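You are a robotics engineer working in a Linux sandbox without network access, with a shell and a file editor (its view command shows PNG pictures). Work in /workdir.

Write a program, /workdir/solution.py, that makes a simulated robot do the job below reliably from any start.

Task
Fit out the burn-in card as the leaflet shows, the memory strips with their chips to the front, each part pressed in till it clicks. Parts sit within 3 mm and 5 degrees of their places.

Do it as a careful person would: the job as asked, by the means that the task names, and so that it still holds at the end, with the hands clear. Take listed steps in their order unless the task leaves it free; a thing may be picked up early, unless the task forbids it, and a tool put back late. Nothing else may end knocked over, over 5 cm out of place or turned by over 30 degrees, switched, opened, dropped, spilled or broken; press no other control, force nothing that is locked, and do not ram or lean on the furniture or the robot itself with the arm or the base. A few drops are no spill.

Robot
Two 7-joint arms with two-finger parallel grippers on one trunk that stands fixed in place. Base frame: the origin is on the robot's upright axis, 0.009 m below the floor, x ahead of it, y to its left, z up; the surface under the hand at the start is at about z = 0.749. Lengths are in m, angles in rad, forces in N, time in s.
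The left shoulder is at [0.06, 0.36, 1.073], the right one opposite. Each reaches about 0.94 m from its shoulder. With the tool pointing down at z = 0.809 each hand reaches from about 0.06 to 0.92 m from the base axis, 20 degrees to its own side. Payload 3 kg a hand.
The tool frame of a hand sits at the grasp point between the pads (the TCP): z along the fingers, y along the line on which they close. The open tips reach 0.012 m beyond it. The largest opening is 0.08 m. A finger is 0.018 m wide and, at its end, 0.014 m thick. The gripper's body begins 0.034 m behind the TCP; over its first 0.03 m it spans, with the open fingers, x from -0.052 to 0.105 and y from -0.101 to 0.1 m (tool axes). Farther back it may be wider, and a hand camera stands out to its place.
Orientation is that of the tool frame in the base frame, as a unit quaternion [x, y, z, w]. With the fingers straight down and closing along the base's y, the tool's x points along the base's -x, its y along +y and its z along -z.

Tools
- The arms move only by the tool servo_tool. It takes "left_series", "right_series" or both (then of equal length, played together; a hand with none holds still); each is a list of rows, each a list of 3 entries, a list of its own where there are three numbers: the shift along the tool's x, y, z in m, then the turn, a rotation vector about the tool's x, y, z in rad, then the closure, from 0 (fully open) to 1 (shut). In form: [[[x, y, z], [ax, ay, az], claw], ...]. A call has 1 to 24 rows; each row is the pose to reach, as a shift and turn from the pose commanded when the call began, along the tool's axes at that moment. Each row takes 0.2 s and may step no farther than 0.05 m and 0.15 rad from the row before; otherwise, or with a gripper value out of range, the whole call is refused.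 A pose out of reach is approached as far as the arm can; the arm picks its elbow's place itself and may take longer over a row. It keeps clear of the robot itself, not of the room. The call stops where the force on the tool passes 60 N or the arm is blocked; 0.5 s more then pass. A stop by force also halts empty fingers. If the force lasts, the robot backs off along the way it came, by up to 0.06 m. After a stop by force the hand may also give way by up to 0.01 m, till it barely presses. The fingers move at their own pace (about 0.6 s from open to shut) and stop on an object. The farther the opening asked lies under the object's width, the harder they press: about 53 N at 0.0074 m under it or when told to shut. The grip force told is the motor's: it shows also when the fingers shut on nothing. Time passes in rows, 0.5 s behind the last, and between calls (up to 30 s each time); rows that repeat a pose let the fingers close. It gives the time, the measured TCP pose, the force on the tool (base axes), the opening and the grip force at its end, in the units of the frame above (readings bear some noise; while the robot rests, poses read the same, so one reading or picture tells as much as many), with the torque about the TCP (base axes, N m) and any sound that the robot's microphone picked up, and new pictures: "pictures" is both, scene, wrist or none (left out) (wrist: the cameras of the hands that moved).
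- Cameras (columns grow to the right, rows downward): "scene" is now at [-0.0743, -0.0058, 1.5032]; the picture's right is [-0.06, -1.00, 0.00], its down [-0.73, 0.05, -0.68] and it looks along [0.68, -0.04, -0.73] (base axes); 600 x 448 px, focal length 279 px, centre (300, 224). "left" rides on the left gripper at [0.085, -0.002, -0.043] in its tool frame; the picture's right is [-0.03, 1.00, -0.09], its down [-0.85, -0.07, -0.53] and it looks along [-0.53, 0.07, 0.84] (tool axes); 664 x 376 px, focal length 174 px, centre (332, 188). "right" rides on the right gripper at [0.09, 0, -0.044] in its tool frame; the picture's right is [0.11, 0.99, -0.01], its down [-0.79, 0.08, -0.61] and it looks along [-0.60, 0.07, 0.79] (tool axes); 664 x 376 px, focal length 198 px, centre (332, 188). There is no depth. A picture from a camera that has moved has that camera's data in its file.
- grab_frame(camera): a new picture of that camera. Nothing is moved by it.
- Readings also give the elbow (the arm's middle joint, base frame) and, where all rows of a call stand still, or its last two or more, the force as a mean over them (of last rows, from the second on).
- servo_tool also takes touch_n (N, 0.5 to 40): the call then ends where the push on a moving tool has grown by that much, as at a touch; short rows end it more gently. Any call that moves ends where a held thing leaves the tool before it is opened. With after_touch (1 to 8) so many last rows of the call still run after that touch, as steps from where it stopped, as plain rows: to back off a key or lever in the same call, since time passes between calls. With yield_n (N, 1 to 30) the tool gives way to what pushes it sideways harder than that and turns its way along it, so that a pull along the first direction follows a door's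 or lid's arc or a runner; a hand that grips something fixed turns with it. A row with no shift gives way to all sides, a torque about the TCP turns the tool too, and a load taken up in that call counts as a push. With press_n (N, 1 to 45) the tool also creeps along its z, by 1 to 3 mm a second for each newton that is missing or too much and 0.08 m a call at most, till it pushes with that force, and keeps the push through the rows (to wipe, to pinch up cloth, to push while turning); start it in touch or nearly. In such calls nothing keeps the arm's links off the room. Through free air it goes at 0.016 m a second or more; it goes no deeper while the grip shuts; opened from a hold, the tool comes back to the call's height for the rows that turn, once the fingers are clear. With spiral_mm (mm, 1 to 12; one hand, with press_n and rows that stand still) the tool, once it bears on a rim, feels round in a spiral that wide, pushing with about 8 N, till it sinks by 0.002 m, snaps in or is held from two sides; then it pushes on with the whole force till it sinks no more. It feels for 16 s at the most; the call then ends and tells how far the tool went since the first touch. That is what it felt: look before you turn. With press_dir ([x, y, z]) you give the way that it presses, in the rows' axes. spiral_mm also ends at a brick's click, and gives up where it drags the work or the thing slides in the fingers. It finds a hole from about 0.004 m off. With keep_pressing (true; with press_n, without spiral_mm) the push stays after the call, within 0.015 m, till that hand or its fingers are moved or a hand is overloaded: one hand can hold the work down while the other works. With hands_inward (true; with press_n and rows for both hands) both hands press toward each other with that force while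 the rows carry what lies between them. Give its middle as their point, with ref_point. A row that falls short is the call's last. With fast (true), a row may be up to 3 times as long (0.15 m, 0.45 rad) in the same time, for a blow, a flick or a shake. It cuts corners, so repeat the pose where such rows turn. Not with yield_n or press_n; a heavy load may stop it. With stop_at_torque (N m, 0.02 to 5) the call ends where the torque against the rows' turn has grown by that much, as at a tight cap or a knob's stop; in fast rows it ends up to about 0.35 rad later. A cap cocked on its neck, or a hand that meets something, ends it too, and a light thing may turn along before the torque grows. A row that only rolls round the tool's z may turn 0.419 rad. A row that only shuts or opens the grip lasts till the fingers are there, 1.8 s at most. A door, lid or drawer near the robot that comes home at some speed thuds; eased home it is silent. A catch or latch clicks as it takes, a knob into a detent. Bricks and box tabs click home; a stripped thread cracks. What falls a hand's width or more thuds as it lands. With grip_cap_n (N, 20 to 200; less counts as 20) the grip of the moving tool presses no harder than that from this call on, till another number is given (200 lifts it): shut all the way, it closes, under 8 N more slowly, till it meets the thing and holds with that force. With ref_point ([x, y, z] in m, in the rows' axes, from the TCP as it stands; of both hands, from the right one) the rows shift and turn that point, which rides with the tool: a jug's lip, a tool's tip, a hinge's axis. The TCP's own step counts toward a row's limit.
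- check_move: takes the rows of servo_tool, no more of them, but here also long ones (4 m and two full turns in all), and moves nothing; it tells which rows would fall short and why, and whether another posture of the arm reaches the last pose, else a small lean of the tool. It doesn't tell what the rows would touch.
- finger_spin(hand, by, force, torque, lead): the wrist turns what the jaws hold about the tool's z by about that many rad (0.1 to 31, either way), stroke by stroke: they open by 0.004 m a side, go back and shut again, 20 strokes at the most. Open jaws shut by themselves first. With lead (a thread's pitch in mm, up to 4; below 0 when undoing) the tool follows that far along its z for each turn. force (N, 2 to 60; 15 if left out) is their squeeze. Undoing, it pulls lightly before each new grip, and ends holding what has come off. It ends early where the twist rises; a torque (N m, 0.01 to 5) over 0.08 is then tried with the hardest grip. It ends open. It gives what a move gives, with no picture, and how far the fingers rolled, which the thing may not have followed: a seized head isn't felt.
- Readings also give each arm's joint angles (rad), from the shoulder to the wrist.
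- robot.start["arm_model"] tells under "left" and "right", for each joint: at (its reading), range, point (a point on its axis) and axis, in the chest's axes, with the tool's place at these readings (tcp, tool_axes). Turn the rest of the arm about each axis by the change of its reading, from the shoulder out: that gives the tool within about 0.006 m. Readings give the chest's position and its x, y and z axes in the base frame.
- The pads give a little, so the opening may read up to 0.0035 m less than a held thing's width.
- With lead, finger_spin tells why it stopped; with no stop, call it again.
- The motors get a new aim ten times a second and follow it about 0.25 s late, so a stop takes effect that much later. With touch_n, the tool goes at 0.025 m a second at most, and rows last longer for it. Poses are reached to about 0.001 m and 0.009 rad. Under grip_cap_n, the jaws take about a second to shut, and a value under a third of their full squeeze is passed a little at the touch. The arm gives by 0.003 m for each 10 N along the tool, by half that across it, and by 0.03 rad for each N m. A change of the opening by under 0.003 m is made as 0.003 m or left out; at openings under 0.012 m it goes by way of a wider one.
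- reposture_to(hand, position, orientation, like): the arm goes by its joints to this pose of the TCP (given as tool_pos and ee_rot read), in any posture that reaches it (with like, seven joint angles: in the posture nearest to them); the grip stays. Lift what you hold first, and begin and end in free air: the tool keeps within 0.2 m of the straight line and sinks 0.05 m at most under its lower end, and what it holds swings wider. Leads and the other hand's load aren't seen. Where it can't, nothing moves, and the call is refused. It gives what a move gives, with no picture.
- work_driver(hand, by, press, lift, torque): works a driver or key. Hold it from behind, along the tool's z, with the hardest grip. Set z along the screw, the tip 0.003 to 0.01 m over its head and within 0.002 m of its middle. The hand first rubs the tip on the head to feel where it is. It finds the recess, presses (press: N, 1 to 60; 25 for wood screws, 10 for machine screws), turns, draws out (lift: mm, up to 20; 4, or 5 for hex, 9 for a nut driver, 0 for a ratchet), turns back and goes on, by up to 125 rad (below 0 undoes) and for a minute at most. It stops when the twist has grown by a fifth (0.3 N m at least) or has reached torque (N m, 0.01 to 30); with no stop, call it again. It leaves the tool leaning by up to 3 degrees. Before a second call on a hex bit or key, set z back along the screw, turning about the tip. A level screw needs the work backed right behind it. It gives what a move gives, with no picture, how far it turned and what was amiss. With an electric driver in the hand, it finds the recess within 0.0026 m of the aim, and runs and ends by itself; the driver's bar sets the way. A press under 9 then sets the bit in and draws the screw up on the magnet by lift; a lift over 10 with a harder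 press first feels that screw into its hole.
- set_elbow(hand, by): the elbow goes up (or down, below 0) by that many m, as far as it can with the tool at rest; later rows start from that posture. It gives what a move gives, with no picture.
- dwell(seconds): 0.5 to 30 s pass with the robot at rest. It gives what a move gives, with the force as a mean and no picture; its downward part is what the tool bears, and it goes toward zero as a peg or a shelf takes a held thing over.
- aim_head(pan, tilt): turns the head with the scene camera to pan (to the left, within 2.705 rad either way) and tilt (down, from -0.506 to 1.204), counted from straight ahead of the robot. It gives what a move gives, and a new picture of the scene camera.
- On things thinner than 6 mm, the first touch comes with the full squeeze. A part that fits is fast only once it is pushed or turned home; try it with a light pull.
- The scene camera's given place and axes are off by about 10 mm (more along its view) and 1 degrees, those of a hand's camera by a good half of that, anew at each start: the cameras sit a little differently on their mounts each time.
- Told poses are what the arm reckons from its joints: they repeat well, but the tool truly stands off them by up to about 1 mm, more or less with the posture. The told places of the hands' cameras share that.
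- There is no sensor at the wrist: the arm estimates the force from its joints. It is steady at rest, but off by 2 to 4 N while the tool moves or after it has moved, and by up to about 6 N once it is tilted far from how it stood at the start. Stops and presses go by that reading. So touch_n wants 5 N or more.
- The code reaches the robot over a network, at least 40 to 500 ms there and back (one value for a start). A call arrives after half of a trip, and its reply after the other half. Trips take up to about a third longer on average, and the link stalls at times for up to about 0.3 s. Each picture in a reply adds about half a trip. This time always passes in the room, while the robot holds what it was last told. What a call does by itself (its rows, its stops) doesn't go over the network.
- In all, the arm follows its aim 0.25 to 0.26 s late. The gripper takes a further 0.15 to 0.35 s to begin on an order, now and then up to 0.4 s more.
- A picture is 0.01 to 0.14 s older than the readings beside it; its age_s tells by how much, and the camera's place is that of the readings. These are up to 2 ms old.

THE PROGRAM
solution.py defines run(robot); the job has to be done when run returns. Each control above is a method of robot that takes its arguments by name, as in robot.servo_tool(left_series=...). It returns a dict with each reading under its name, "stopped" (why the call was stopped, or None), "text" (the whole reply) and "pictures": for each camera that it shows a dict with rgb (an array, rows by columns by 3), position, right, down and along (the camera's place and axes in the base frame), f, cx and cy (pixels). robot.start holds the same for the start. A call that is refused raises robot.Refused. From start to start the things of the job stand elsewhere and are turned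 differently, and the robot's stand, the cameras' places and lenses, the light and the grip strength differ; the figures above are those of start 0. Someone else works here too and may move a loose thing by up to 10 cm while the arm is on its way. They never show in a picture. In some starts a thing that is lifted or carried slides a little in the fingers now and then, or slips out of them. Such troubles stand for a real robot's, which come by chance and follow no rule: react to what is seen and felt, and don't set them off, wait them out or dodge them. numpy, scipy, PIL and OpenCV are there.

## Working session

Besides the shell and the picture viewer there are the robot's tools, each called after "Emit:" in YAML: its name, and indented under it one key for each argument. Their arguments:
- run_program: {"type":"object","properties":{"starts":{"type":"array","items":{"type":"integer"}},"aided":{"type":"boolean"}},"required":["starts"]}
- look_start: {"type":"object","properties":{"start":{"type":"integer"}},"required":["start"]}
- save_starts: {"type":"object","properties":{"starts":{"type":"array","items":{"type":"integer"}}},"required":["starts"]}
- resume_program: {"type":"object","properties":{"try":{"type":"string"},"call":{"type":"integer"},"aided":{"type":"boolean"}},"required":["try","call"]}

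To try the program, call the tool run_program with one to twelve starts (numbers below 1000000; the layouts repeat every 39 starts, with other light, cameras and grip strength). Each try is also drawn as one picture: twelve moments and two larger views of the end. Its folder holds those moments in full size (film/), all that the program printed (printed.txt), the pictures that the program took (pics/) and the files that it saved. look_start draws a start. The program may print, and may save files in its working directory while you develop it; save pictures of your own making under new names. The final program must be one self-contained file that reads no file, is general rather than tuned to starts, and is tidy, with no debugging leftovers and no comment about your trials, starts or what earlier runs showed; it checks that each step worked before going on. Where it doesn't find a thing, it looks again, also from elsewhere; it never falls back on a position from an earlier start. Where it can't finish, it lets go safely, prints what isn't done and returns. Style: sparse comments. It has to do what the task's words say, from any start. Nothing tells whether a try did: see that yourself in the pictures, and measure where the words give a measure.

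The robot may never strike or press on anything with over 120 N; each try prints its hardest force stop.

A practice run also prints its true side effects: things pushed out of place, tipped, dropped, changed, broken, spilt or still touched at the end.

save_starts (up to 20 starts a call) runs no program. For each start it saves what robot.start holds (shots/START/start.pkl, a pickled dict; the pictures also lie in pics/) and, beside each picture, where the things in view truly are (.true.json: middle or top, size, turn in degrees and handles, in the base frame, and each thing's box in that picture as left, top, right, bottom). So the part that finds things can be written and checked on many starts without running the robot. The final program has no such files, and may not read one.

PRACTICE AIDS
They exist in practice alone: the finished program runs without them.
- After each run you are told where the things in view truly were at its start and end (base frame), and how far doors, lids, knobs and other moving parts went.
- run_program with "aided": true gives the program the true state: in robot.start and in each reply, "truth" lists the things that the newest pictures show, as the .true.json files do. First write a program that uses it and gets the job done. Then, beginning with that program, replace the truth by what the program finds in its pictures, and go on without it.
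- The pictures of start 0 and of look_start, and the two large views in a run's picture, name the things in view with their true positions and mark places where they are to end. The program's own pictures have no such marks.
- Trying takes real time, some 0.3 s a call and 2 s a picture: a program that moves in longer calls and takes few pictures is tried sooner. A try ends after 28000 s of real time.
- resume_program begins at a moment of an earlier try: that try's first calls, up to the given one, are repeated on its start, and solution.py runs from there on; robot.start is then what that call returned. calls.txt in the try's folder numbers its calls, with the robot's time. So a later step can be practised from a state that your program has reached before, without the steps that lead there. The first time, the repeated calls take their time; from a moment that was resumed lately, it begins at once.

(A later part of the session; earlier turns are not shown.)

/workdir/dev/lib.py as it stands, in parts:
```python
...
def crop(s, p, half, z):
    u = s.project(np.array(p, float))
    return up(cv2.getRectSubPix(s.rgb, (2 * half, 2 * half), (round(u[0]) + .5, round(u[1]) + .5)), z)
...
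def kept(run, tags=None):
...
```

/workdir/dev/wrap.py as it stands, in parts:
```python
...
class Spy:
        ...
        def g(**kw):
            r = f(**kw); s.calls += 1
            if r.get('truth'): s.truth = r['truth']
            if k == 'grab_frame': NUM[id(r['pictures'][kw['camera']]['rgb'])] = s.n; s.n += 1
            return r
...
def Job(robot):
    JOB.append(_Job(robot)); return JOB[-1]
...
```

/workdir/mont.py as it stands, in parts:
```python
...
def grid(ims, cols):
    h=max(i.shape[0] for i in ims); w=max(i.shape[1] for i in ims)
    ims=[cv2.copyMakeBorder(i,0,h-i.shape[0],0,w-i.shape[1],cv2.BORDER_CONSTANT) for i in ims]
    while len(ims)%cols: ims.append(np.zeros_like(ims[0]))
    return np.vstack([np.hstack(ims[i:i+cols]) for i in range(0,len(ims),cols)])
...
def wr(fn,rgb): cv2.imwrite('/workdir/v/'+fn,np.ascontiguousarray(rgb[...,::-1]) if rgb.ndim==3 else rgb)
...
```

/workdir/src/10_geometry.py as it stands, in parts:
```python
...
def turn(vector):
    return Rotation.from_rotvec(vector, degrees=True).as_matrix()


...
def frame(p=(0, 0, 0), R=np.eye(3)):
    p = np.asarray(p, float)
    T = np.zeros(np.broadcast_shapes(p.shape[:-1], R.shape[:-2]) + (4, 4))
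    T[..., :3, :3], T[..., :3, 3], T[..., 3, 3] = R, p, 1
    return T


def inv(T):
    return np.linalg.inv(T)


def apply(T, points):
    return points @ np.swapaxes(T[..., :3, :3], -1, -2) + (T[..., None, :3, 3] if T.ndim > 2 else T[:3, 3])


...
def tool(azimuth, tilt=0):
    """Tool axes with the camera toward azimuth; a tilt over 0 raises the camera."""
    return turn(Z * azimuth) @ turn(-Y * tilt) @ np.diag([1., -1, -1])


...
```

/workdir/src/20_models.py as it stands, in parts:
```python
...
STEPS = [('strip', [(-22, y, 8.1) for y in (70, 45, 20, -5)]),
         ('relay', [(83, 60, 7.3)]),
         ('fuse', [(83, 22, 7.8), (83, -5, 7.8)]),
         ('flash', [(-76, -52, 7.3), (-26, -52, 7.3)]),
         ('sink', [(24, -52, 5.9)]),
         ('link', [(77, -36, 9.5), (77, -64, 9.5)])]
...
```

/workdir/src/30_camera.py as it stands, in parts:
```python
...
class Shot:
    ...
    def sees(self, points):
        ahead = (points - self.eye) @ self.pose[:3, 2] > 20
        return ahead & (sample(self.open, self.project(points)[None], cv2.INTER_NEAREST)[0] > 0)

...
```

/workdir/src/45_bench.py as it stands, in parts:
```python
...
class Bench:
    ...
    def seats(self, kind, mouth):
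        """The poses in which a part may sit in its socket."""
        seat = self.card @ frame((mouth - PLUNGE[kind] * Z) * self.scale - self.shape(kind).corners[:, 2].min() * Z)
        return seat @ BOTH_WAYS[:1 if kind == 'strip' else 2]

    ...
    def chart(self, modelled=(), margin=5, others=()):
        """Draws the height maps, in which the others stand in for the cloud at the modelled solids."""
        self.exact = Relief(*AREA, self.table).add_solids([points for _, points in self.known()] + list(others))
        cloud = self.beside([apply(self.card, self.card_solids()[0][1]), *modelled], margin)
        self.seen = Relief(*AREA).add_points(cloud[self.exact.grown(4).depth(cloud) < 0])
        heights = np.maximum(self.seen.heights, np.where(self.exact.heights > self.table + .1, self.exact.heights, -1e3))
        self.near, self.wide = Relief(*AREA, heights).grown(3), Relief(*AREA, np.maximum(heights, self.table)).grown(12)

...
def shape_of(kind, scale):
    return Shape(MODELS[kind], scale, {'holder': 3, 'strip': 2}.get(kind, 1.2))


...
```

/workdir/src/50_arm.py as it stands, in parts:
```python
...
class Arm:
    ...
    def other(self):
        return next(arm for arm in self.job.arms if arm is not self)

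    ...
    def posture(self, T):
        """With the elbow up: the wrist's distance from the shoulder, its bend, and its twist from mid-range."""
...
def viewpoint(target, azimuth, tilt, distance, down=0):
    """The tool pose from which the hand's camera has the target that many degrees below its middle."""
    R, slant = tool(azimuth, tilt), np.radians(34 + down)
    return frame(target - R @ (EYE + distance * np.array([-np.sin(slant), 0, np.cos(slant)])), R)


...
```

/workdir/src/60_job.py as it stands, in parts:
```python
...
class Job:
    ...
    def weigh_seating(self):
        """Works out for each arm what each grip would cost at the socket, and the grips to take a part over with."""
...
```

```bash
cd /workdir && cat src/60_job.py
```

```text
# ---------------------------------------------------------------- the job

class Job:
    def __init__(self, robot):
        self.robot, self.reply, self.clicked = robot, robot.start, False
        self.bench, self.random = Bench(), np.random.default_rng(0)
        self.arms = [Arm(self, 'right', -1), Arm(self, 'left', 1)]
        self.overview, self.survey_shots, self.leads, self.failed = [], [], {}, []
        self.kind = self.mouth = None

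    def note(self, reply):
        self.reply = reply
        self.clicked |= 'snap' in str(reply.get('heard'))
        if reply.get('heard'): log('  heard', reply.get('heard'))  #D
        return reply

    @property
    def shape(self):
        return self.bench.shape(self.kind)

    @property
    def station(self):
        """Where the hands meet."""
        return np.array([480, 0, self.bench.table + 125])

    def nearest_arm(self, place):
        return min(self.arms, key=lambda arm: norm(place - arm.shoulder))

    # ------------------------------------------------------------ looking

    def look_down(self):
        """Takes pictures from above everything and finds the card roughly."""
        for reach in (0, 70, -70):
            self.overview = []
            for arm in self.arms:
                for y in (400, 60):
                    arm.travel(frame([550 - y / 6 + reach, y * arm.side, 1070], tool(180, 8)))
                    self.overview += arm.shoot_pair(60)
            level = frame([650, 0, self.bench.card[2, 3]])
            card, _, likeness = max((spot_card(shot, level, 330) for shot in self.overview[2::4]), key=lambda found: found[2])
            log('card like', round(likeness, 2))  #D
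            if likeness > .3:
                return card
        raise Trouble("the card isn't in sight")

    def set_up(self):
        """Finds the card and calibrates both hand cameras on it."""
        bench = self.bench
        bench.card, bench.scale, bench.cloud = self.look_down(), .97, np.zeros((0, 3))
        bench.see(self.overview)
        for arm in self.arms:
            middle, shots = heading(bench.card[:3, 3] - arm.shoulder) + 180 - 45 * arm.side, []
            for twist, tilt, distance in CALIBRATION_VIEWS:
                poses = np.array([viewpoint(bench.card[:3, 3], middle - arm.side * twist, tilt + lean, distance + more)
                                  for more in (0, 40) for lean in (0, -10, 10, -20, -30)])
                free = bench.wide.depth(apply(poses, np.vstack(hand_points(80)))).max(1) < -10
                for T in itertools.islice(filter(arm.reaches, poses[free & (arm.strain(poses) < .95)]), 1):
                    arm.travel(T)
                    shots.append(arm.shoot())
            first = arm is self.arms[0]
            card, scale, share = calibrate(shots, bench.card, bench.scale, 4 if first else .1)
            log('cal', arm.name, len(shots), card[:3, 3], round(scale, 4), round(share, 2), arm.camera.error)  #D
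            if share < .4:
                raise Trouble("the card's sockets can't be made out")
            if first:
                bench.card = card
            bench.scale = scale
            front = apply(card, np.array([(x, y, -BOARD) for x in range(-200, 201, 20) for y in range(-220, -99, 20)]))
            arm.camera.mat = np.median(np.vstack([sample(shot.rgb, shot.project(front)[None])[0, shot.sees(front)]
                                                  for shot in shots]), 0)
            arm.offset, arm.aim = arm.offset + (bench.card - card)[:3, 3], shifted(arm.aim, (bench.card - card)[:3, 3])

    def track_card(self, shots):
        """Updates the card's pose; tells whether it was found near where it was."""
        bench = self.bench
        shape = Shape(bench.card_solids(), spacing=2.5)
        for reaches in ((2, 1.5, 1.2), (8, 6, 4, 3, 2, 1.5, 1.2)):
            card, share = fit_edges(shots, shape, bench.card, FLAT, reaches=reaches)
            log('  track', difference(card, bench.card)[[0, 1, 2, 5]], round(share, 2))  #D
            keep('track', shots, bench.card, card, list(bench.fitted))  #D
            if share > .35:
                bench.card = card
                return True
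        return False

    def find_card_again(self):
        bench = self.bench
        bench.card = self.look_down()
        bench.chart()
        if not self.track_card(self.nearest_arm(bench.card[:3, 3]).look(bench.card[:3, 3], 220, 3)):
            raise Trouble("the card's sockets can't be made out")
        bench.chart()

    def survey(self):
        """Maps the bench around the card."""
        bench, shots = self.bench, []
        for spot in SURVEY + self.random.uniform(-40, 40, SURVEY.shape) * bool(self.survey_shots):
            place = apply(bench.card, np.r_[spot, -BOARD])
            shots += self.arms[int(spot[0] < 0)].look(place, 235, 1)
        for shot in self.overview:
            shot.correct(shot.camera.error)
        bench.cloud = np.zeros((0, 3))
        bench.see(self.overview)
        bench.cloud = bench.cloud[bench.cloud[:, 2] > bench.table + 60]
        self.survey_shots, self.leads, bench.holder = shots, {}, None
        for place in self.likely_places('holder')[:2]:
            holder, share = locate_holder(self.shots_of(place), bench.shape('holder'), place, bench.table)
            log('holder', holder[:3, 3], round(share, 2), len(shots))  #D
            if share > .33:
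                bench.holder = holder
                break
        bench.see(shots)
        keep('survey', shots, bench.cloud, bench.card, bench.holder, list(bench.fitted))  #D

    def likely_places(self, kind):
        bench = self.bench
        known = placed(bench.card_solids(), bench.card)
        places = likely_places(self.survey_shots[::2], kind, apply(bench.card, np.array([50, 0, -BOARD])), 500, known)
        return [place for place in places[:20] if bench.near.depth(place) < 55 and self.shots_of(place)]

    def shots_of(self, place):
        pairs = [pair for pair in zip(self.survey_shots[::2], self.survey_shots[1::2])
                 if pair[0].sees(place[None])[0] and self.bench.in_sight(place, pair[0].eye[None])[0]]
        return sum(sorted(pairs, key=lambda pair: norm(pair[0].eye - place))[:3], ())

    def sightings(self):
        """Looks closely at likely places; yields each place with the poses of the parts found there."""
        bench, kind = self.bench, self.kind
        if kind not in self.leads:
            places = self.likely_places(kind)[:5]
            if kind != 'strip':
                fits = [locate(self.shots_of(place), self.shape, place, bench.table, bench.known()) for place in places]
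                log('leads', [(T[:2, 3].round().tolist(), round(float(share), 2)) for T, share in fits])  #D
                places = [np.r_[T[:2, 3], bench.table + 5] for T, share in sorted(fits, key=lambda fit: -fit[1]) if share > .3]
            self.leads[kind] = [tuple(place) for place in places]
        for lead in self.leads[kind][:3]:
            place = np.array(lead)
            shots = self.nearest_arm(place).look(place + (20 if kind == 'strip' else 5) * Z, 150, 3)
            if len(shots) < 4:
                continue
            bench.see(shots)
            poses = standing_strips(shots, place, bench.table, bench.scale) if kind == 'strip' else []
            poses = [T for T in poses if not self.is_fitted(T)]
            keep('look', shots, kind, place, bench.table, bench.known())  #D
            if not poses:
                T, share = locate(shots, self.shape, place, bench.table, bench.known())
                log('  locate', T[:3, 3], round(share, 2), off(self, T))  #D
                poses = [T] if share > .53 and not self.is_fitted(T) else []
            if poses:
                yield lead, poses

    def is_fitted(self, T):
        return any(norm((self.bench.card @ seat - T)[:3, 3]) < 8 for _, seat in self.bench.fitted)

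    # ------------------------------------------------------------ planning

    def pose_costs(self, poses, gap):
        """For each arm, the costs of bringing its hand to the poses."""
        strains = {arm: np.maximum(arm.strain(poses), arm.strain(shifted(poses, 50 * Z))) for arm in self.arms}
        costs = np.full(len(poses), np.inf)
        k = np.flatnonzero((np.minimum(*strains.values()) < 1) & (poses[:, 2, 2] < -.55))
        costs[k] = self.bench.crowding(poses[k], gap)
        return {arm: np.where(strain < 1, costs + 2 * strain ** 2, np.inf) for arm, strain in strains.items()}

    def seat_costs(self, grips, width):
        """For each arm, the costs of pressing the part in with the grips, either way round."""
        costs = [self.pose_costs(seat @ grips, width + SLACK) for seat in self.bench.seats(self.kind, self.mouth)]
        return {arm: np.array([cost[arm] for cost in costs]) for arm in self.arms}

    def weigh_seating(self):
        """Works out for each arm what each grip would cost at the socket, and the grips to take a part over with."""
        self.seating, self.takers = [], {arm: [] for arm in self.arms}
        for width, grips, weak, awkward in grips_of(self.kind, self.bench.scale):
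            k = np.flatnonzero(awkward < 4.5)
            self.seating.append({arm: np.full(len(grips), np.inf) for arm in self.arms})
            for arm, costs in self.seat_costs(grips[k], width).items():
                self.seating[-1][arm][k] = costs = costs.min(0) + awkward[k] + weak[k]
                self.takers[arm] += [(costs[i], width, grips[k[i]]) for i in np.argsort(costs)[:250] if costs[i] < 8]
        for takers in self.takers.values():
            takers.sort(key=lambda taker: taker[0])

    def ways_to_pick(self, T):
        """Each way to pick up the part at T as (cost with what has to follow, arm, width, tool pose)."""
        ways = []
        for (width, grips, weak, _), seating in zip(grips_of(self.kind, self.bench.scale), self.seating):
            poses = T @ grips
            extra = weak + 6 * (1 + poses[:, 2, 2])
            for failed in self.failed:
                likeness = abs(poses[:, :3, 1] @ failed[:3, 1]) * (poses[:, :3, 2] @ failed[:3, 2])
                extra = extra + 3 * likeness ** 8 * np.exp(-norm((poses - failed)[:, :3, 3], axis=1) / 15)
            for arm, costs in self.pose_costs(poses, width + SLACK).items():
                k = np.flatnonzero(costs + extra < min(costs + extra) + 6)
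                onward = np.minimum(seating[arm][k], DETOUR)
                if len(k) and min((costs + extra)[k] + onward) > min(costs + extra) + HANDOVER:
                    onward = np.minimum(onward, best_takers(grips[k], width, self.takers[arm.other])[0] + HANDOVER)
                ways += [(cost, arm, width, pose) for cost, pose in zip((costs + extra)[k] + onward, poses[k])]
        return ways

    # ------------------------------------------------------------ handling

    def pick(self):
        bench, shape = self.bench, self.shape
        for lead, poses in self.sightings():
            solids, margin, ways = [apply(T, shape.corners) for T in poses], 12 if self.kind == 'strip' else 5, []
            for T, solid in zip(poses, solids):
                bench.chart(solids, margin, [other for other in solids if other is not solid])
                ways += [(*way, T) for way in self.ways_to_pick(T)]
            ways = sorted(ways, key=lambda way: way[0])
            bench.chart()
            for cost, arm, width, pose, T in ways[:5] + ways[5:100:5]:
                if cost < 30 and arm.reaches(pose):
                    log('  pick', arm.name, round(cost, 1), 'w', round(width), 'tilt', round(norm(arm.coordinates(pose)[3:6])), 'grip', (inv(T) @ pose)[:3, 3], off(self, T))  #D
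                    self.failed.append(pose)
                    self.take(arm, T, inv(T) @ pose, width)
                    if len(poses) == 1:
                        self.leads[self.kind].remove(lead)
                    bench.cloud = bench.beside([apply(T, shape.corners)], 3)
                    bench.chart()
                    return arm
            log('  no way', len(ways), ways[:1] and ways[0][0])  #D
        self.leads = None
        raise Trouble("it wasn't found where a hand can take it")

    def take(self, arm, T, grip, width):
        """Checks on the way down that the part is still at T, grips it and lifts it."""
        arm.travel(T @ grip @ frame(-45 * Z))
        shot = arm.shoot()
        seen, share = fit_edges([shot], self.shape, T, (1, 1, .3, .01, .01, 1), reaches=(3, 2, 1.5, 1.2))
        log('  confirm', difference(seen, T)[[0, 1, 2, 5]], round(share, 2))  #D
        keep('confirm', [shot], self.kind, T)  #D
        if self.kind != 'strip':
            if share < .3:
                raise Trouble('it was moved')
            T = seen
        goal = T @ grip
        arm.set_jaws(width + SLACK)
        arm.go(goal @ frame(-45 * Z))
        grounded = self.bench.exact.depth(apply(goal, hand_points(round(width))[0])).max() > -1.6
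        left = arm.feel(goal[:3, 2] * 30, 4)
        left = left + 15 if left else arm.feel(goal[:3, 2] * (15 + 3 * grounded), 1.5) - 3 * grounded
        log('  down', grounded, round(left, 1), arm.read('ft_force'))  #D
        if left > 2.5:
            arm.go(goal @ frame(-45 * Z), 8)
            raise Trouble('something is in the way of the fingers')
        if left:
            arm.go(shifted(arm.aim, .6 * Z))
        arm.close_on(self.shape, T, width)
        arm.go(shifted(arm.aim, 25 * Z), 4)

    def inspect(self, arm):
        """Shows the part to the other hand's camera to learn how it sits in the fingers."""
        viewer, shots = arm.other, []
        holding = frame(self.station, tool(-90 * arm.side, 55))
        middle = inv(arm.grip)[:3, 3] * [1, 1, 0]
        eye = apply(holding, np.array([140 if self.kind == 'strip' else 95, 0, 22]))
        for roll in (60, 120, 175, 225):
            pose = holding @ frame(R=turn(Z * roll * arm.side)) @ frame(-middle)
            if shots:
                arm.go(pose)
            else:
                arm.travel(pose)
                viewer.jaws = 80
                viewer.come_in(viewpoint(eye, 90 * arm.side, 55, 0))
            shots.append(viewer.shoot(inv(arm.pose)))
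            shots[-1].cover(hand_solids(arm.gap)[-4:])
        axes = (arm.pose @ shots[-1].pose)[:3, :3]
        viewer.back_off()
        keep('held', shots, self.kind, inv(arm.grip))  #D
        T, share, shift = locate_held(shots, self.shape, inv(arm.grip) @ BOTH_WAYS[:2 if self.kind == 'strip' else 1])
        log('  held', arm.name, difference(T, inv(arm.grip)).round(1), round(share, 2), (axes @ shift).round(1), off(self, arm.pose @ T))  #D
        if share < .4:
            raise Trouble("it can't be made out in the fingers")
        arm.grip = inv(T)
        return axes @ shift

    def hand_over(self, giver, mismatch):
        taker = giver.other
        takers = self.takers[taker]
        costs, choices = best_takers(giver.grip[None], giver.gap + 1, takers)
        if costs[0] == np.inf:
            raise Trouble("it can't be fitted as it is held")
        _, width, grip = takers[choices[0]]
        a, b = giver.grip[:3, 2], grip[:3, 2]
        up, across = -unit(a + b), unit(b - a) * giver.side
        leans = np.array(list(itertools.product((-20, 0, 20), range(-45, 31, 15), (-30, -15, 0, 15, 30))))
        poses = frame(self.station, turn(leans) @ np.array([np.cross(across, up), across, up]))
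        strain = np.maximum(giver.strain(poses @ giver.grip), taker.strain(poses @ grip))
        crowding = self.bench.crowding(poses @ giver.grip, 40) + self.bench.crowding(poses @ grip, 40)
        order = np.argsort(strain + crowding + norm(leans, axis=1) / 100)
        for T in poses[order[(strain + crowding)[order] < 1][:8]]:
            if giver.reaches(T @ giver.grip) and taker.reaches(T @ grip):
                break
        else:
            raise Trouble("the hands can't meet")
        log('  handover', round(costs[0], 1), 'w', round(width), grip[:3, 3], grip[:3, 2])  #D
        giver.travel(T @ giver.grip)
        T = shifted(giver.pose @ inv(giver.grip), -mismatch)
        taker.jaws = width + SLACK
        taker.come_in(T @ grip @ frame(-45 * Z))
        taker.go(T @ grip @ frame(-20 * Z), 8)
        if taker.feel(taker.aim[:3, 2] * 20, 2) > 1.5:
            taker.go(T @ grip @ frame(-45 * Z), 8)
            raise Trouble('the hands are in the way of each other')
        taker.close_on(self.shape, T, width)
        giver.let_go()
        giver.go(giver.aim @ frame(-25 * Z))
        giver.back_off()
        return taker

    def put_down(self, arm):
        """Lays the part on a free spot that both hands reach."""
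        bench, shape = self.bench, arm.load
        spots = np.array([(x, y, bench.table) for x in range(380, 520, 20) for y in range(-160, 161, 20)])
        room = cv2.distanceTransform((bench.near.heights < bench.table).astype(np.uint8), cv2.DIST_L2, 3) * AREA[2]
        spot = spots[np.argmax(np.minimum(room[bench.near.cells(spots)], 85) - norm(spots - self.station, axis=1) / 10)]
        turns = np.array([tool(azimuth, tilt) for azimuth in range(0, 360, 30) for tilt in range(-30, 51, 2)])
        parts = frame(spot, turns @ arm.grip[:3, :3].T)
        parts = shifted(parts, np.outer(bench.table - apply(parts, shape.corners)[..., 2].min(1), Z))
        poses = parts @ arm.grip
        tips = apply(poses, hand_points(round(arm.gap))[0])[..., 2].min(1)
        costs = self.pose_costs(shifted(poses, np.outer(np.maximum(bench.table - tips, 0), Z)), arm.gap + SLACK)[arm]
        costs += [norm(difference(levelled(shape, T), T)) / 3 for T in parts]
        arm.travel(shifted(poses[costs.argmin()], 25 * Z))
        arm.feel(-30 * Z, 1.5)
        arm.let_go()
        if self.leads is not None:
            self.leads[self.kind].insert(0, tuple(spot + 5 * Z))

    def insert(self, arm, way):
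        """Feels the part into its socket and presses it home; tells whether it clicked."""
        bench, plunge = self.bench, PLUNGE[self.kind] * self.bench.scale

        def home():
            return bench.seats(self.kind, self.mouth)[way] @ arm.grip

        shots = []
        for height in (50, 12):
            goal = shifted(home(), (plunge + height) * Z)
            arm.go(goal, 12) if shots else arm.travel(goal)
            shots.append(arm.shoot())
            if not self.track_card(shots):
                self.find_card_again()
                return False
        self.clicked, rest = False, arm.read('ft_force')
        for offset in ((0, 0), (1.2, 0), (-1.2, 0), (0, 1.2), (0, -1.2)):
            arm.go(shifted(home(), bench.card[:3, :3] @ [*offset, plunge + 3]), 4)
            arm.feel(-(plunge + 3) * Z, 1)
            log('  touch', offset, difference(arm.pose, home()).round(1), arm.read('ft_force') - rest, off(self, arm.pose @ inv(arm.grip)))  #D
            if self.clicked or (arm.pose - home())[2, 3] < plunge - 1.3:
                self.press(arm, rest)
                log('  pressed', self.clicked, difference(arm.pose, home()).round(1))  #D
                break
        if not self.clicked:
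            arm.go(shifted(home(), (plunge + 20) * Z), 3)
        return self.clicked

    def press(self, arm, rest):
        """Pushes straight down, harder step by step till it clicks, and eases off again."""
        for force in (12, 20, 28, 36, 43, 48, 50):
            missing = force * Z - (arm.read('ft_force') - rest)
            outward = unit((arm.aim[:3, 3] - arm.shoulder) * [1, 1, 0])
            goal = shifted(arm.aim, -missing * [.12, .12, .5] - .1 * missing[2] * outward)
            stopped = arm.play(arm.line(arm.aim, goal, 1.5) + [goal] * 2)
            log('   push', (arm.pose - arm.aim)[:3, 3].round(1), (arm.read('ft_force') - rest).round())  #D
            if stopped or self.clicked:
                break
        arm.play(arm.line(arm.aim, frame(arm.pose[:3, 3], arm.aim[:3, :3]), 4))

    def fit(self):
        """One go at fetching a part and fitting it."""
        bench = self.bench
        if self.leads is None or not self.survey_shots:
            self.survey()
        self.weigh_seating()
        arm = self.pick()
        for _ in range(6):
            mismatch = self.inspect(arm)
            _, awkward = hold_costs([arm.grip], np.array(BODY[self.kind]) * bench.scale / 2)
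            costs = self.seat_costs(shifted(arm.grip, .7 * Z)[None], arm.gap + 1)[arm][:, 0] + awkward
            log('  seat cost', costs)  #D
            ways = [way for way in np.argsort(costs) if costs[way] < 9 and arm.reaches(bench.seats(self.kind, self.mouth)[way] @ arm.grip)]
            if not ways:
                arm = self.hand_over(arm, mismatch)
            elif self.insert(arm, ways[0]):
                bench.fitted.append((self.kind, inv(bench.card) @ bench.seats(self.kind, self.mouth)[0]))
                bench.chart()
                arm.let_go()
                log('  fitted', off(self, bench.seats(self.kind, self.mouth)[0]))  #D
                return
        raise Trouble("it doesn't go into its socket")

    def free_hands(self):
        for arm in self.arms:
            if arm.load and arm.gap > arm.held_gap / 2:
                self.put_down(arm)
            elif arm.load:
                arm.load, self.leads = None, None


CALIBRATION_VIEWS = [(-130, 25, 195), (-130, -15, 215), (-45, -25, 215), (-45, 5, 330), (-45, 20, 150),
                     (40, -22, 215), (40, 22, 150), (130, 35, 300), (130, 35, 160), (130, 5, 195)]
SURVEY = np.array([(60, -190), (240, -190), (420, -160), (400, 110), (230, -30), (230, 130), (60, 130),
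                   (-110, 130), (-290, 90), (-280, -110), (-110, -190)])
HANDOVER, DETOUR = 3, 10


def run(robot):
    job = Job(robot)
    sockets = [(kind, mouth) for kind, mouths in STEPS for mouth in mouths]
    job.set_up()
    for job.kind, job.mouth in sockets:
        if job.kind in SKIP: continue  #D
        job.failed, done = [], len(job.bench.fitted)
        for _ in range(3):
            log(job.kind, job.mouth[:2], 't', job.reply['time_s'])  #D
            try:
                job.fit()
            except Trouble as trouble:
                log('TROUBLE', trouble)  #D
                job.free_hands()
            if len(job.bench.fitted) > done:
                break
    for arm in job.arms:
        arm.travel(arm.home, True)
```

```bash
cd /workdir && ls runs && sed -n 75,260p runs/015_start0/log.txt | cut -c1-170
```

```text
002_start0
003_start0
004_start0
005_start0
006_start0
007_start0
008_start0
009_start11
009_start39
010_start0
011_start0
012_start10
012_start17
012_start18
013_start0
013_start1
013_start12
013_start14
013_start15
013_start2
013_start3
013_start50
013_start6
013_start9
014_start0
015_start0
  track [-0.27 0.07 0.02 0.02] 0.5
  touch (0, 0) [0.6 0.4 4.2 -0.2 -0.1 -0.] [-2.7 0.7 4.7] off [-0.3 0.2 -0.1] yaw 1 tilt 0/0
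   push [0.9 -0.1 5.4] [1. -2. 6.]
   push [2. -0.7 12.4] [-0. -0. 17.]
   push [2.9 -1.1 17.6] [-1. -1. 25.]
  heard snap
   push [3.9 -2. 22.] [0. 0. 32.]
  pressed True [0.1 -0.1 0.3 -0.5 -0.3 -0.1]
  fitted off [0.3 0.5 0.] yaw 1 tilt 0/0
fuse (83, 22) t 709.4
leads [([475.0, -28.0], 0.8), ([629.0, -252.0], 0.77), ([600.0, -141.0], 0.39), ([771.0, -243.0], 0.51), ([633.0, -318.0], 0.36)]
  locate [474.18 -28.25 751.15] 0.84 off [0.7 0.9 0.1] yaw -0 tilt 87/86
  pick right 6.6 w 18 tilt 6 grip [-0. 11.58 -8.11] off [0.7 0.9 0.1] yaw -0 tilt 87/86
  confirm [0.3 0.35 0.08 0.04] 0.87
  down True -0.2 [-0.1 0.5 0.6]
  closed 18.1 16.5 53.5 [0.5 1.4 0.8]
  held right [6.6 -0.4 -1.6 0.4 -1.7 -0.1] 0.86 [-0. -0. -0.] off [-4.9 3.7 2.7] yaw 1 tilt 48/47
  seat cost [inf inf]
TROUBLE it can't be fitted as it is held
fuse (83, 22) t 811.7
  locate [445.15 -36.85 751.63] 0.77 off [-0.4 0.5 -0.4] yaw -0 tilt 87/86
  pick left 6.8 w 18 tilt 6 grip [0. -11.58 -8.11] off [-0.4 0.5 -0.4] yaw -0 tilt 87/86
  confirm [0.63 0.89 0.09 -0.04] 0.94
  down True -0.0 [1. 0.9 1.]
  closed 18.1 16.5 53.2 [1.3 0.9 0.7]
  held left [5. -0.2 -0.1 -0.2 -1.8 0.1] 0.71 [0. 0. -0.] off [-2.8 -1.8 2.6] yaw -0 tilt 48/47
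  seat cost [inf inf]
TROUBLE it can't be fitted as it is held
fuse (83, 22) t 904.6
  locate [437.49 -43.06 751.45] 0.78 off [-0.1 -0.7 -0.2] yaw 0 tilt 87/86
  pick left 7.5 w 18 tilt 6 grip [0. -11.58 -8.11] off [-0.1 -0.7 -0.2] yaw 0 tilt 87/86
  confirm [-0.04 -0.45 0.04 0.14] 0.92
  down True 0.3 [0.9 -0.1 1.3]
  closed 18.1 16.5 52.9 [1.3 -0.1 0.8]
  held left [10.5 0.6 -2.4 0.5 -4.3 0.] 0.77 [0. -0. 0.] off [-8.1 -5.3 4.8] yaw 0 tilt 48/45
  seat cost [inf inf]
TROUBLE it can't be fitted as it is held
fuse (83, -5) t 1012.0
  locate [447.86 -44.9 751.76] 0.85 off [-0.1 0.3 -0.6] yaw 0 tilt 87/86
  pick left 7.3 w 18 tilt 6 grip [-0. -11.58 -8.11] off [-0.1 0.3 -0.6] yaw 0 tilt 87/86
  confirm [0.07 0.87 0.02 -0.03] 0.7
  down True -0.2 [1.7 0.6 1.]
  closed 18.1 16.5 52.9 [1.7 0.2 0.6]
  held left [-9.3 1.5 1.1 -1.2 1.7 0.2] 0.5 [-0. -0. 0.] off [5.7 6.3 -6.3] yaw -1 tilt 118/117
  seat cost [inf inf]
TROUBLE it can't be fitted as it is held
fuse (83, -5) t 1120.6
  locate [449.53 -37.51 751.75] 0.85 off [0.7 0.5 -0.6] yaw -0 tilt 87/86
  pick left 7.4 w 18 tilt 6 grip [0. -11.58 -8.11] off [0.7 0.5 -0.6] yaw -0 tilt 87/86
  confirm [1.1 0.65 0.08 0.04] 0.89
  down True -3.0 [1.9 1. 6.5]
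  closed 18.1 16.5 53.7 [0.7 3.3 6.9]
  held left [4.3 -0.2 -1. 0.3 -1.8 -0.1] 0.8 [-0. 0. -0.] off [-3. -2.1 2.3] yaw 0 tilt 49/47
  seat cost [inf inf]
TROUBLE it can't be fitted as it is held
fuse (83, -5) t 1217.2
  locate [441.33 -42.23 751.66] 0.84 off [0.3 0.4 -0.5] yaw 0 tilt 87/86
  pick left 7.3 w 18 tilt 6 grip [0. -11.58 -8.11] off [0.3 0.4 -0.5] yaw 0 tilt 87/86
  confirm [1.16 0.06 0.07 -0.01] 0.92
  down True -0.0 [1.7 -1. 0.9]
  closed 18.1 16.5 53.1 [1.5 -1.4 -0.1]
  held left [7.7 -0.2 -1.8 0.7 -2.9 0.2] 0.78 [0. 0. -0.] off [-4.9 -4.3 2.7] yaw 1 tilt 47/46
  seat cost [inf inf]
TROUBLE it can't be fitted as it is held
flash (-76, -52) t 1317.5
leads [([806.0, -7.0], 0.79), ([559.0, -293.0], 0.24), ([626.0, -325.0], 0.34), ([510.0, -148.0], 0.89), ([907.0, 172.0], 0.31)]
  locate [510.03 -148.29 764.19] 0.85 off [-0. 0.3 -0.4] yaw 0 tilt 0/0
  pick right 0.2 w 27 tilt 0 grip [0. -0. 5.5] off [-0. 0.3 -0.4] yaw 0 tilt 0/0
  confirm [-0.36 0.29 -0.01 0.13] 0.88
  down False 0.0 [-1.1 -1.1 1.]
  closed 26.8 26.3 52.7 [-0.1 -1.3 1.7]
  held right [0.3 -0.4 -0.4 -0.1 -0.7 -1.1] 0.89 [-0.5 -0.2 -0.3] off [0. 0.9 -0.1] yaw -1 tilt 55/55
  seat cost [inf 0.49]
  track [0.24 -0.16 -0.1 0.14] 0.36
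  track [0.36 -0.02 -0.25 0.13] 0.33
  track [0.54 -0.51 -0.69 -0.43] 0.58
  touch (0, 0) [0.3 0.1 2.4 0.1 -0. 0.2] [-1.1 1.2 3.5] off [-0.7 -0. -0.2] yaw -1 tilt 1/0
   push [1.2 0.4 6.4] [0. 2. 9.]
  heard snap
   push [1.8 0.7 11.1] [-1. -1. 18.]
  pressed True [0.3 -0.1 1.4 0.4 0.2 0.]
  fitted off [0.5 0.1 1.2] yaw -1 tilt 0/0
flash (-26, -52) t 1423.0
  locate [804.99 -7.65 763.74] 0.87 off [0. 0.6 0.] yaw 0 tilt 0/0
  pick right 5.1 w 31 tilt 20 grip [-0. 3.83 10.52] off [0. 0.6 0.] yaw 0 tilt 0/0
  confirm [-0.06 -0.28 -0.07 0.] 0.98
  down False 0.0 [0.4 -0.6 0.5]
  closed 30.9 29.7 53.6 [0.2 -1.3 0.]
  held right [0.1 -0.1 0. 0.2 1.3 -0.3] 0.73 [-0.7 -0.1 -0.1] off [-0.2 0.6 0.] yaw 0 tilt 70/69
  seat cost [2.24 2.23]
check 6 [577. 23. -73.] right hand would fall short: row 5 (row 5: the arm would meet the other arm; short by 0.018 m and 0.14 rad; another posture of the
  track [0.2 -0.12 0.23 -0.02] 0.72
  track [0.04 0.04 0.01 -0.01] 0.67
  touch (0, 0) [0.2 0.5 1.8 -0.1 0.3 0.] [1. -0.9 6.1] off [0.1 0.5 0.1] yaw 0 tilt 1/0
   push [0.5 0.6 4.7] [1. 0. 8.]
  heard snap
   push [1.5 1. 9.1] [0. -2. 17.]
  pressed True [0.2 -0. 0.3 -0.1 0.8 0.]
  fitted off [0.2 -0.1 1.] yaw 0 tilt 0/0
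sink (24, -52) t 1519.8
leads [([517.0, 48.0], 0.65), ([681.0, -174.0], 0.3), ([751.0, 87.0], 0.4), ([750.0, 18.0], 0.48), ([881.0, 21.0], 0.3)]
  locate [513.61 43.92 762.24] 0.77 off [0.4 0.1 -2.2] yaw -1 tilt 0/0
  pick right 0.4 w 28 tilt 0 grip [-0. 0. 8.] off [0.4 0.1 -2.2] yaw -1 tilt 0/0
  confirm [0.4 -0.4 -0.06 -0.08] 0.02
TROUBLE it was moved
sink (24, -52) t 1568.3
  locate [534.8 49.48 774.82] 0.02 off [-65.8 38.5 -14.8] yaw 51 tilt 0/163
  locate [727.83 20.12 770.22] 0.38 off [-258.8 67.9 -10.2] yaw 51 tilt 0/32
  locate [748.43 92.24 761.3] 0.25 off [-279.4 -4.2 -1.3] yaw 58 tilt 0/0
TROUBLE it wasn't found where a hand can take it
sink (24, -52) t 1634.5
holder [701.16 -143.2 749.88] 0.64 22
leads [([467.0, 86.0], 0.6), ([896.0, 14.0], 0.5), ([671.0, -171.0], 0.27), ([747.0, 99.0], 0.41), ([882.0, -89.0], 0.39)]
  locate [469.27 88.74 760.82] 0.82 off [-0.3 -0.7 -0.8] yaw -1 tilt 0/0
  pick right 0.5 w 28 tilt 0 grip [0. 0. 8.] off [-0.3 -0.7 -0.8] yaw -1 tilt 0/0
  confirm [-0.47 -0.2 -0.02 -0.42] 0.71
  down False 0.0 [0.6 -0.6 0.7]
  closed 27.9 26.9 52.8 [0.7 -0.6 0.9]
  held right [0.2 -0.1 -0.2 -0.1 -0.1 -0.] 0.82 [-0.5 -0.3 -0.4] off [0.4 0.6 -0.5] yaw -0 tilt 55/55
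  seat cost [0.33 inf]
  track [0.17 0.47 0.18 0.09] 0.39
  track [0.02 0.41 0.22 0.03] 0.42
  touch (0, 0) [-0.4 0.3 1.5 -0.1 0.1 -0.4] [0.1 0.3 2.] off [0.4 -0.4 -0.6] yaw 0 tilt 0/0
   push [0.7 0.9 6.4] [-1. -2. 11.]
   push [1.6 1.6 10.8] [-1. -1. 18.]
   push [2.6 2.3 15.9] [-1. -1. 27.]
  heard snap
   push [3.5 2.4 19.6] [-0. 0. 32.]
  pressed True [0.1 -0.1 0.3 0. -0.3 -0.3]
  fitted off [-0.1 -0.1 -0.1] yaw -0 tilt 0/0
link (77, -36) t 1823.6
leads [([616.0, -140.0], 0.82), ([783.0, -239.0], 0.83), ([891.0, 5.0], 0.4), ([630.0, -308.0], 0.18), ([905.0, 172.0], 0.38)]
  locate [783.03 -238.73 754.01] 0.83 off [-0.4 -0.6 -0.] yaw -0 tilt 90/90
  pick right 4.4 w 29 tilt 10 grip [0. -9.15 -5.68] off [-0.4 -0.6 -0.] yaw -0 tilt 90/90
  confirm [0.65 0.02 -0.05 0.04] 0.72
  down True -3.0 [-0.9 -2. 6.3]
  closed 28.8 27.7 53.0 [0.1 -1.8 4.9]
  held right [-0.1 -0.4 -0.7 -0.7 0.8 0.1] 0.88 [0. 0. 0.1] off [0.4 -0. -1.1] yaw -0 tilt 62/62
  seat cost [inf inf]
  handover 0.7 w 9 [0. 0. 10.] [0. 0. -1.]
  closed 9.0 7.8 53.2 [-1.4 2.2 -1.]
  held left [3.6 0.5 0.2 0.5 0.3 -0.3] 0.48 [0.2 -0. 0.] off [-3.1 -1.6 1.] yaw -0 tilt 55/54
  seat cost [inf 1.47]
  track [-0.15 0.7 0.58 0.28] 0.65
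  track [0.02 0.06 0.14 0.04] 0.64
  touch (0, 0) [1. -0.5 10. 0.1 0.1 -0.1] [0.4 0.6 0.4] off [-1.4 -4.1 -1.5] yaw -0 tilt 0/0
  touch (1.2, 0) [1.7 -1.5 9.9 0.1 0.1 -0.1] [0.5 0.7 0.5] off [-1.1 -4.1 -1.4] yaw -0 tilt 0/0
  touch (-1.2, 0) [1. 1.2 9.6 0.1 0.1 -0.1] [-0.5 0.8 -0.3] off [-1.4 -3.8 -1.1] yaw -0 tilt 0/0
  touch (0, 1.2) [3.3 -0.2 10.1 0.1 0.1 -0.1] [0. -0.1 0.4] off [-0.7 -4.4 -1.6] yaw -0 tilt 0/0
  touch (0, -1.2) [-0.1 -0.1 9.9 0.1 0.1 -0.1] [0.1 -0.8 0.9] off [-1.3 -4.5 -1.4] yaw -0 tilt 0/0
  held left [-3.9 -0.5 0.2 -0.3 0.1 0.4] 0.94 [0.4 -0. 0.1] off [-0.6 -0.5 -0.6] yaw 0 tilt 55/55
  seat cost [inf 0.21]
  track [-0.1 0.04 -0.02 -0.05] 0.67
  track [0.02 -0.05 0.27 0.01] 0.63
  touch (0, 0) [0.4 -0.2 6.7 -0.1 -0.1 0.2] [-0.2 -0.6 -1.] off [-0.7 -0.4 -0.4] yaw 0 tilt 0/0
   push [1.1 -0.6 0.2] [-1. -3. 1.]
  heard snap
   push [2.4 -1.5 9.3] [-2. -3. 16.]
  pressed True [-0.3 -0.3 -0.1 0.1 0. 0.1]
  fitted off [-0.3 -0.6 -0.7] yaw -0 tilt 0/0
link (77, -64) t 2067.9
  locate [615.07 -140.01 759.2] 0.78 off [-0.5 -0. 0.8] yaw -0 tilt 90/90
  pick right 10.0 w 29 tilt 10 grip [0. -13.59 6.46] off [-0.5 -0. 0.8] yaw -0 tilt 90/90
  confirm [0.09 0.28 -0.01 0.03] 0.83
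  down False 0.0 [-0.9 0.2 1.]
  closed 28.8 27.4 53.0 [-1.5 0.1 1.2]
  held right [0.2 -0.2 -0.6 0.1 1.4 -0.1] 0.89 [-0.4 0.1 0.1] off [-0.1 0.4 0.3] yaw 0 tilt 47/48
  seat cost [inf inf]
  handover 1.9 w 29 [0. 8.83 4.03] [0. -0.17 -0.98]
  closed 28.8 28.3 52.8 [-0.9 -1.7 -0.6]
  held left [0.2 0.1 -0.7 1.6 1.7 -0.5] 0.86 [0.1 -0.1 0.2] off [0.3 -0.9 -0.6] yaw 0 tilt 47/46
  seat cost [1.98 1.17]
  track [-0.09 0.08 0.07 -0.15] 0.63
  track [0.06 0.04 0.01 0.] 0.6
  touch (0, 0) [0.4 -0.1 0.8 -0.2 -0. 0.2] [-2.6 -2. 1.7] off [-0.6 -0.1 -0.7] yaw -0 tilt 1/0
   push [1.3 -0.6 4.8] [-3. -1. 10.]
  heard snap
   push [2.2 -1.1 9.9] [-3. -0. 19.]
  pressed True [0.1 -0.3 -0.4 -0.3 -0. 0.3]
  fitted off [-0.2 -0.2 -0.8] yaw -0 tilt 0/0
```

```bash
cd /workdir && cat > dev/t.py <<'E'
from lib import *
scale,K=kept(0,['held'])
rows=[]
for shots,kind,T in K:
    if kind=='strip' and rows: continue
    sh=shape_of(kind,scale)
    print(kind,[bool(s.sees(T[None,:3,3])[0]) for s in shots])
    if len(rows)<4*6: rows+= [crop(s,T[:3,3],45,3) for s in shots]
wr('a',grid(rows,4))
E
cd dev && python3 t.py; cat ../mont.py
```

```text
strip [False, False, False, False]
relay [False, False, True, False]
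relay [True, True, True, True]
fuse [False, False, True, False]
fuse [False, False, True, False]
fuse [False, False, True, False]
fuse [False, False, True, False]
fuse [False, False, True, False]
fuse [False, False, True, False]
flash [False, False, True, False]
flash [False, False, True, True]
sink [False, False, True, True]
link [False, False, True, False]
link [False, False, True, False]
link [False, False, True, False]
link [False, True, True, True]
link [False, False, True, False]
import cv2, numpy as np, pickle, sys, glob
def last_run(k=-1): return sorted(glob.glob('/workdir/runs/*'))[k]
def grid(ims, cols):
    h=max(i.shape[0] for i in ims); w=max(i.shape[1] for i in ims)
    ims=[cv2.copyMakeBorder(i,0,h-i.shape[0],0,w-i.shape[1],cv2.BORDER_CONSTANT) for i in ims]
    while len(ims)%cols: ims.append(np.zeros_like(ims[0]))
    return np.vstack([np.hstack(ims[i:i+cols]) for i in range(0,len(ims),cols)])
def up(im,s): return cv2.resize(np.ascontiguousarray(im),None,fx=s,fy=s,interpolation=cv2.INTER_CUBIC)
def wr(fn,rgb): cv2.imwrite('/workdir/v/'+fn,np.ascontiguousarray(rgb[...,::-1]) if rgb.ndim==3 else rgb)
def pics(run): return [r['pictures'][c] for n,c,r in pickle.load(open(run+'/log.pkl','rb'))]Traceback (most recent call last):
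  File "/workdir/dev/t.py", line 9, in <module>
    wr('a',grid(rows,4))
    ~~^^^^^^^^^^^^^^^^^^
  File "/workdir/mont.py", line 9, in wr
    def wr(fn,rgb): cv2.imwrite('/workdir/v/'+fn,np.ascontiguousarray(rgb[...,::-1]) if rgb.ndim==3 else rgb)
                    ~~~~~~~~~~~^^^^^^^^^^^^^^^^^^^^^^^^^^^^^^^^^^^^^^^^^^^^^^^^^^^^^^^^^^^^^^^^^^^^^^^^^^^^^^
cv2.error: OpenCV(4.12.0) /io/opencv/modules/imgcodecs/src/loadsave.cpp:1051: error: (-2:Unspecified error) could not find a writer for the specified extension in function 'imwrite_'
```

```bash
cd /workdir && cat > dev/t.py <<'E'
from lib import *
scale,K=kept(0,['held'])
rows=[]
for i in (4,6,12,16):
    shots,kind,T=K[i]
    sh=shape_of(kind,scale)
    for s in shots:
        e=cv2.morphologyEx(s.open,cv2.MORPH_GRADIENT,np.ones((2,2)))
        s.rgb=(255*(s.rgb/255.)**.7).astype(np.uint8)
        s.rgb[e>0]=(s.rgb[e>0]*.5+np.array([0,127,127])).astype(np.uint8)
    rows+= [crop(s,T[:3,3],50,3) for s in shots]
wr('a.png',grid(rows,4))
E
cd dev && python3 t.py
```

```text
(no output)
```

View /workdir/v/a.png

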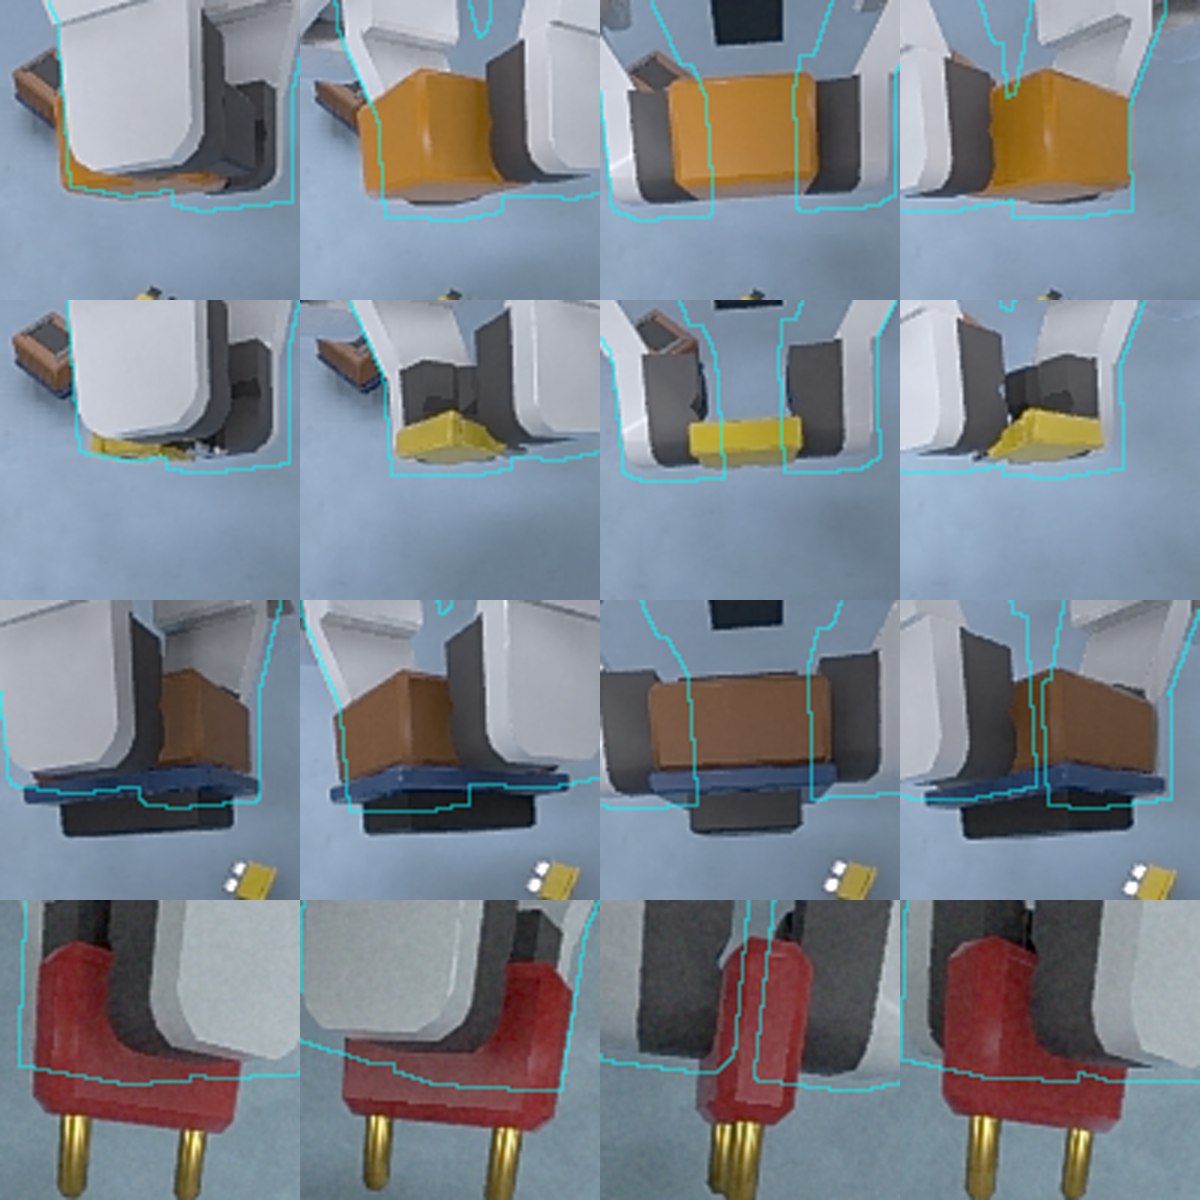

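```bash
cd /workdir && cat > dev/sim.py <<'E'
from lib import *
import lib
lib.log=log=lambda *a: print(*a)
lib.keep=lambda *a: None
lib.off=lambda *a: ''
class R:
    start={f'{n}_{k}':v for n in('left','right') for k,v in dict(tool_pos=[.4,0,1.],ee_rot=[0,1,0,0],opening=.08).items()}
def job_from(run, n=0):
    scale,K=kept(run,['survey'])
    j=Job(R()); b=j.bench; b.scale=scale
    j.survey_shots,b.cloud,b.card,b.holder,b.fitted=K[n]; b.chart()
    return j
def upto(j,n):
    so=[(k,m) for k,ms in STEPS for m in ms]; b=j.bench
    b.fitted=[(k,inv(b.card)@b.seats(k,m)[0]) for k,m in so[:n]]; b.chart(); j.kind,j.mouth=so[n]
E
cat > dev/t.py <<'E'
from sim import *
j=job_from(0)
for arm in j.arms:
    for tilt in (55,70,80):
        holding = frame(j.station, tool(-90 * arm.side, tilt))
        print(arm.name,tilt,[(r,np.round(arm.posture(holding @ frame(R=turn(Z * r * arm.side)))).tolist()) for r in (0,60,120,180,240,300)])
    holding = frame(j.station, tool(-90 * arm.side, 70))
    eye=apply(holding,np.array([72,0,60]))
    print(np.round(arm.other.posture(viewpoint(eye,90*arm.side,60,0))))
upto(j,5); j.weigh_seating()
for arm in j.arms:
    for w in (4,18):
        print(arm.name,w,[(round(float(c),1),g[:3,3].round(1).tolist(),round(float(g[2,2]),2)) for c,ww,g in j.takers[arm] if round(ww)==w and g[2,2]<-.99][:9])
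E
cd dev && python3 t.py
```

```text
right 55 [(0, [434.0, 44.0, 84.0]), (60, [434.0, 44.0, 24.0]), (120, [434.0, 44.0, -36.0]), (180, [434.0, 44.0, -96.0]), (240, [434.0, 44.0, -156.0]), (300, [434.0, 44.0, 144.0])]
right 70 [(0, [431.0, 61.0, 72.0]), (60, [431.0, 61.0, 12.0]), (120, [431.0, 61.0, -48.0]), (180, [431.0, 61.0, -108.0]), (240, [431.0, 61.0, -168.0]), (300, [431.0, 61.0, 132.0])]
right 80 [(0, [433.0, 72.0, 66.0]), (60, [433.0, 72.0, 6.0]), (120, [433.0, 72.0, -54.0]), (180, [433.0, 72.0, -114.0]), (240, [433.0, 72.0, -174.0]), (300, [433.0, 72.0, 126.0])]
[414.  55.  70.]
left 55 [(0, [434.0, 44.0, 84.0]), (60, [434.0, 44.0, 24.0]), (120, [434.0, 44.0, -36.0]), (180, [434.0, 44.0, -96.0]), (240, [434.0, 44.0, -156.0]), (300, [434.0, 44.0, 144.0])]
left 70 [(0, [431.0, 61.0, 72.0]), (60, [431.0, 61.0, 12.0]), (120, [431.0, 61.0, -48.0]), (180, [431.0, 61.0, -108.0]), (240, [431.0, 61.0, -168.0]), (300, [431.0, 61.0, 132.0])]
left 80 [(0, [433.0, 72.0, 66.0]), (60, [433.0, 72.0, 6.0]), (120, [433.0, 72.0, -54.0]), (180, [433.0, 72.0, -114.0]), (240, [433.0, 72.0, -174.0]), (300, [433.0, 72.0, 126.0])]
[414.  55.  70.]
right 4 [(0.3, [0.0, 0.0, 8.0], -1.0), (0.3, [0.0, 0.0, 8.0], -1.0), (0.4, [0.0, 0.0, 10.0], -1.0), (0.4, [0.0, 0.0, 10.0], -1.0), (0.6, [0.0, 0.0, 5.5], -1.0), (0.6, [0.0, 0.0, 5.5], -1.0), (0.7, [0.0, 0.0, 11.2], -1.0), (0.7, [0.0, 0.0, 11.2], -1.0), (1.0, [0.0, 0.0, 13.0], -1.0)]
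right 18 [(0.6, [0.0, 0.0, 8.0], -1.0), (0.6, [0.0, 0.0, 8.0], -1.0), (0.6, [0.0, 0.0, 5.5], -1.0), (0.6, [0.0, 0.0, 5.5], -1.0), (0.7, [0.0, 0.0, 10.0], -1.0), (0.7, [0.0, 0.0, 10.0], -1.0), (0.7, [0.0, -4.0, 8.0], -1.0), (0.7, [0.0, 4.0, 8.0], -1.0), (0.8, [0.0, 4.0, 8.0], -1.0)]
left 4 [(0.3, [0.0, 0.0, 8.0], -1.0), (0.3, [0.0, 0.0, 8.0], -1.0), (0.4, [0.0, 0.0, 10.0], -1.0), (0.4, [0.0, 0.0, 10.0], -1.0), (0.6, [0.0, 0.0, 5.5], -1.0), (0.6, [0.0, 0.0, 5.5], -1.0), (0.7, [0.0, 0.0, 11.2], -1.0), (0.7, [0.0, 0.0, 11.2], -1.0), (1.0, [0.0, 0.0, 13.0], -1.0)]
left 18 [(0.6, [0.0, 0.0, 8.0], -1.0), (0.6, [0.0, 0.0, 8.0], -1.0), (0.6, [0.0, 0.0, 5.5], -1.0), (0.6, [0.0, 0.0, 5.5], -1.0), (0.7, [0.0, 0.0, 10.0], -1.0), (0.7, [0.0, 0.0, 10.0], -1.0), (0.7, [0.0, 4.0, 8.0], -1.0), (0.7, [0.0, -4.0, 8.0], -1.0), (0.8, [0.0, -4.0, 8.0], -1.0)]
```

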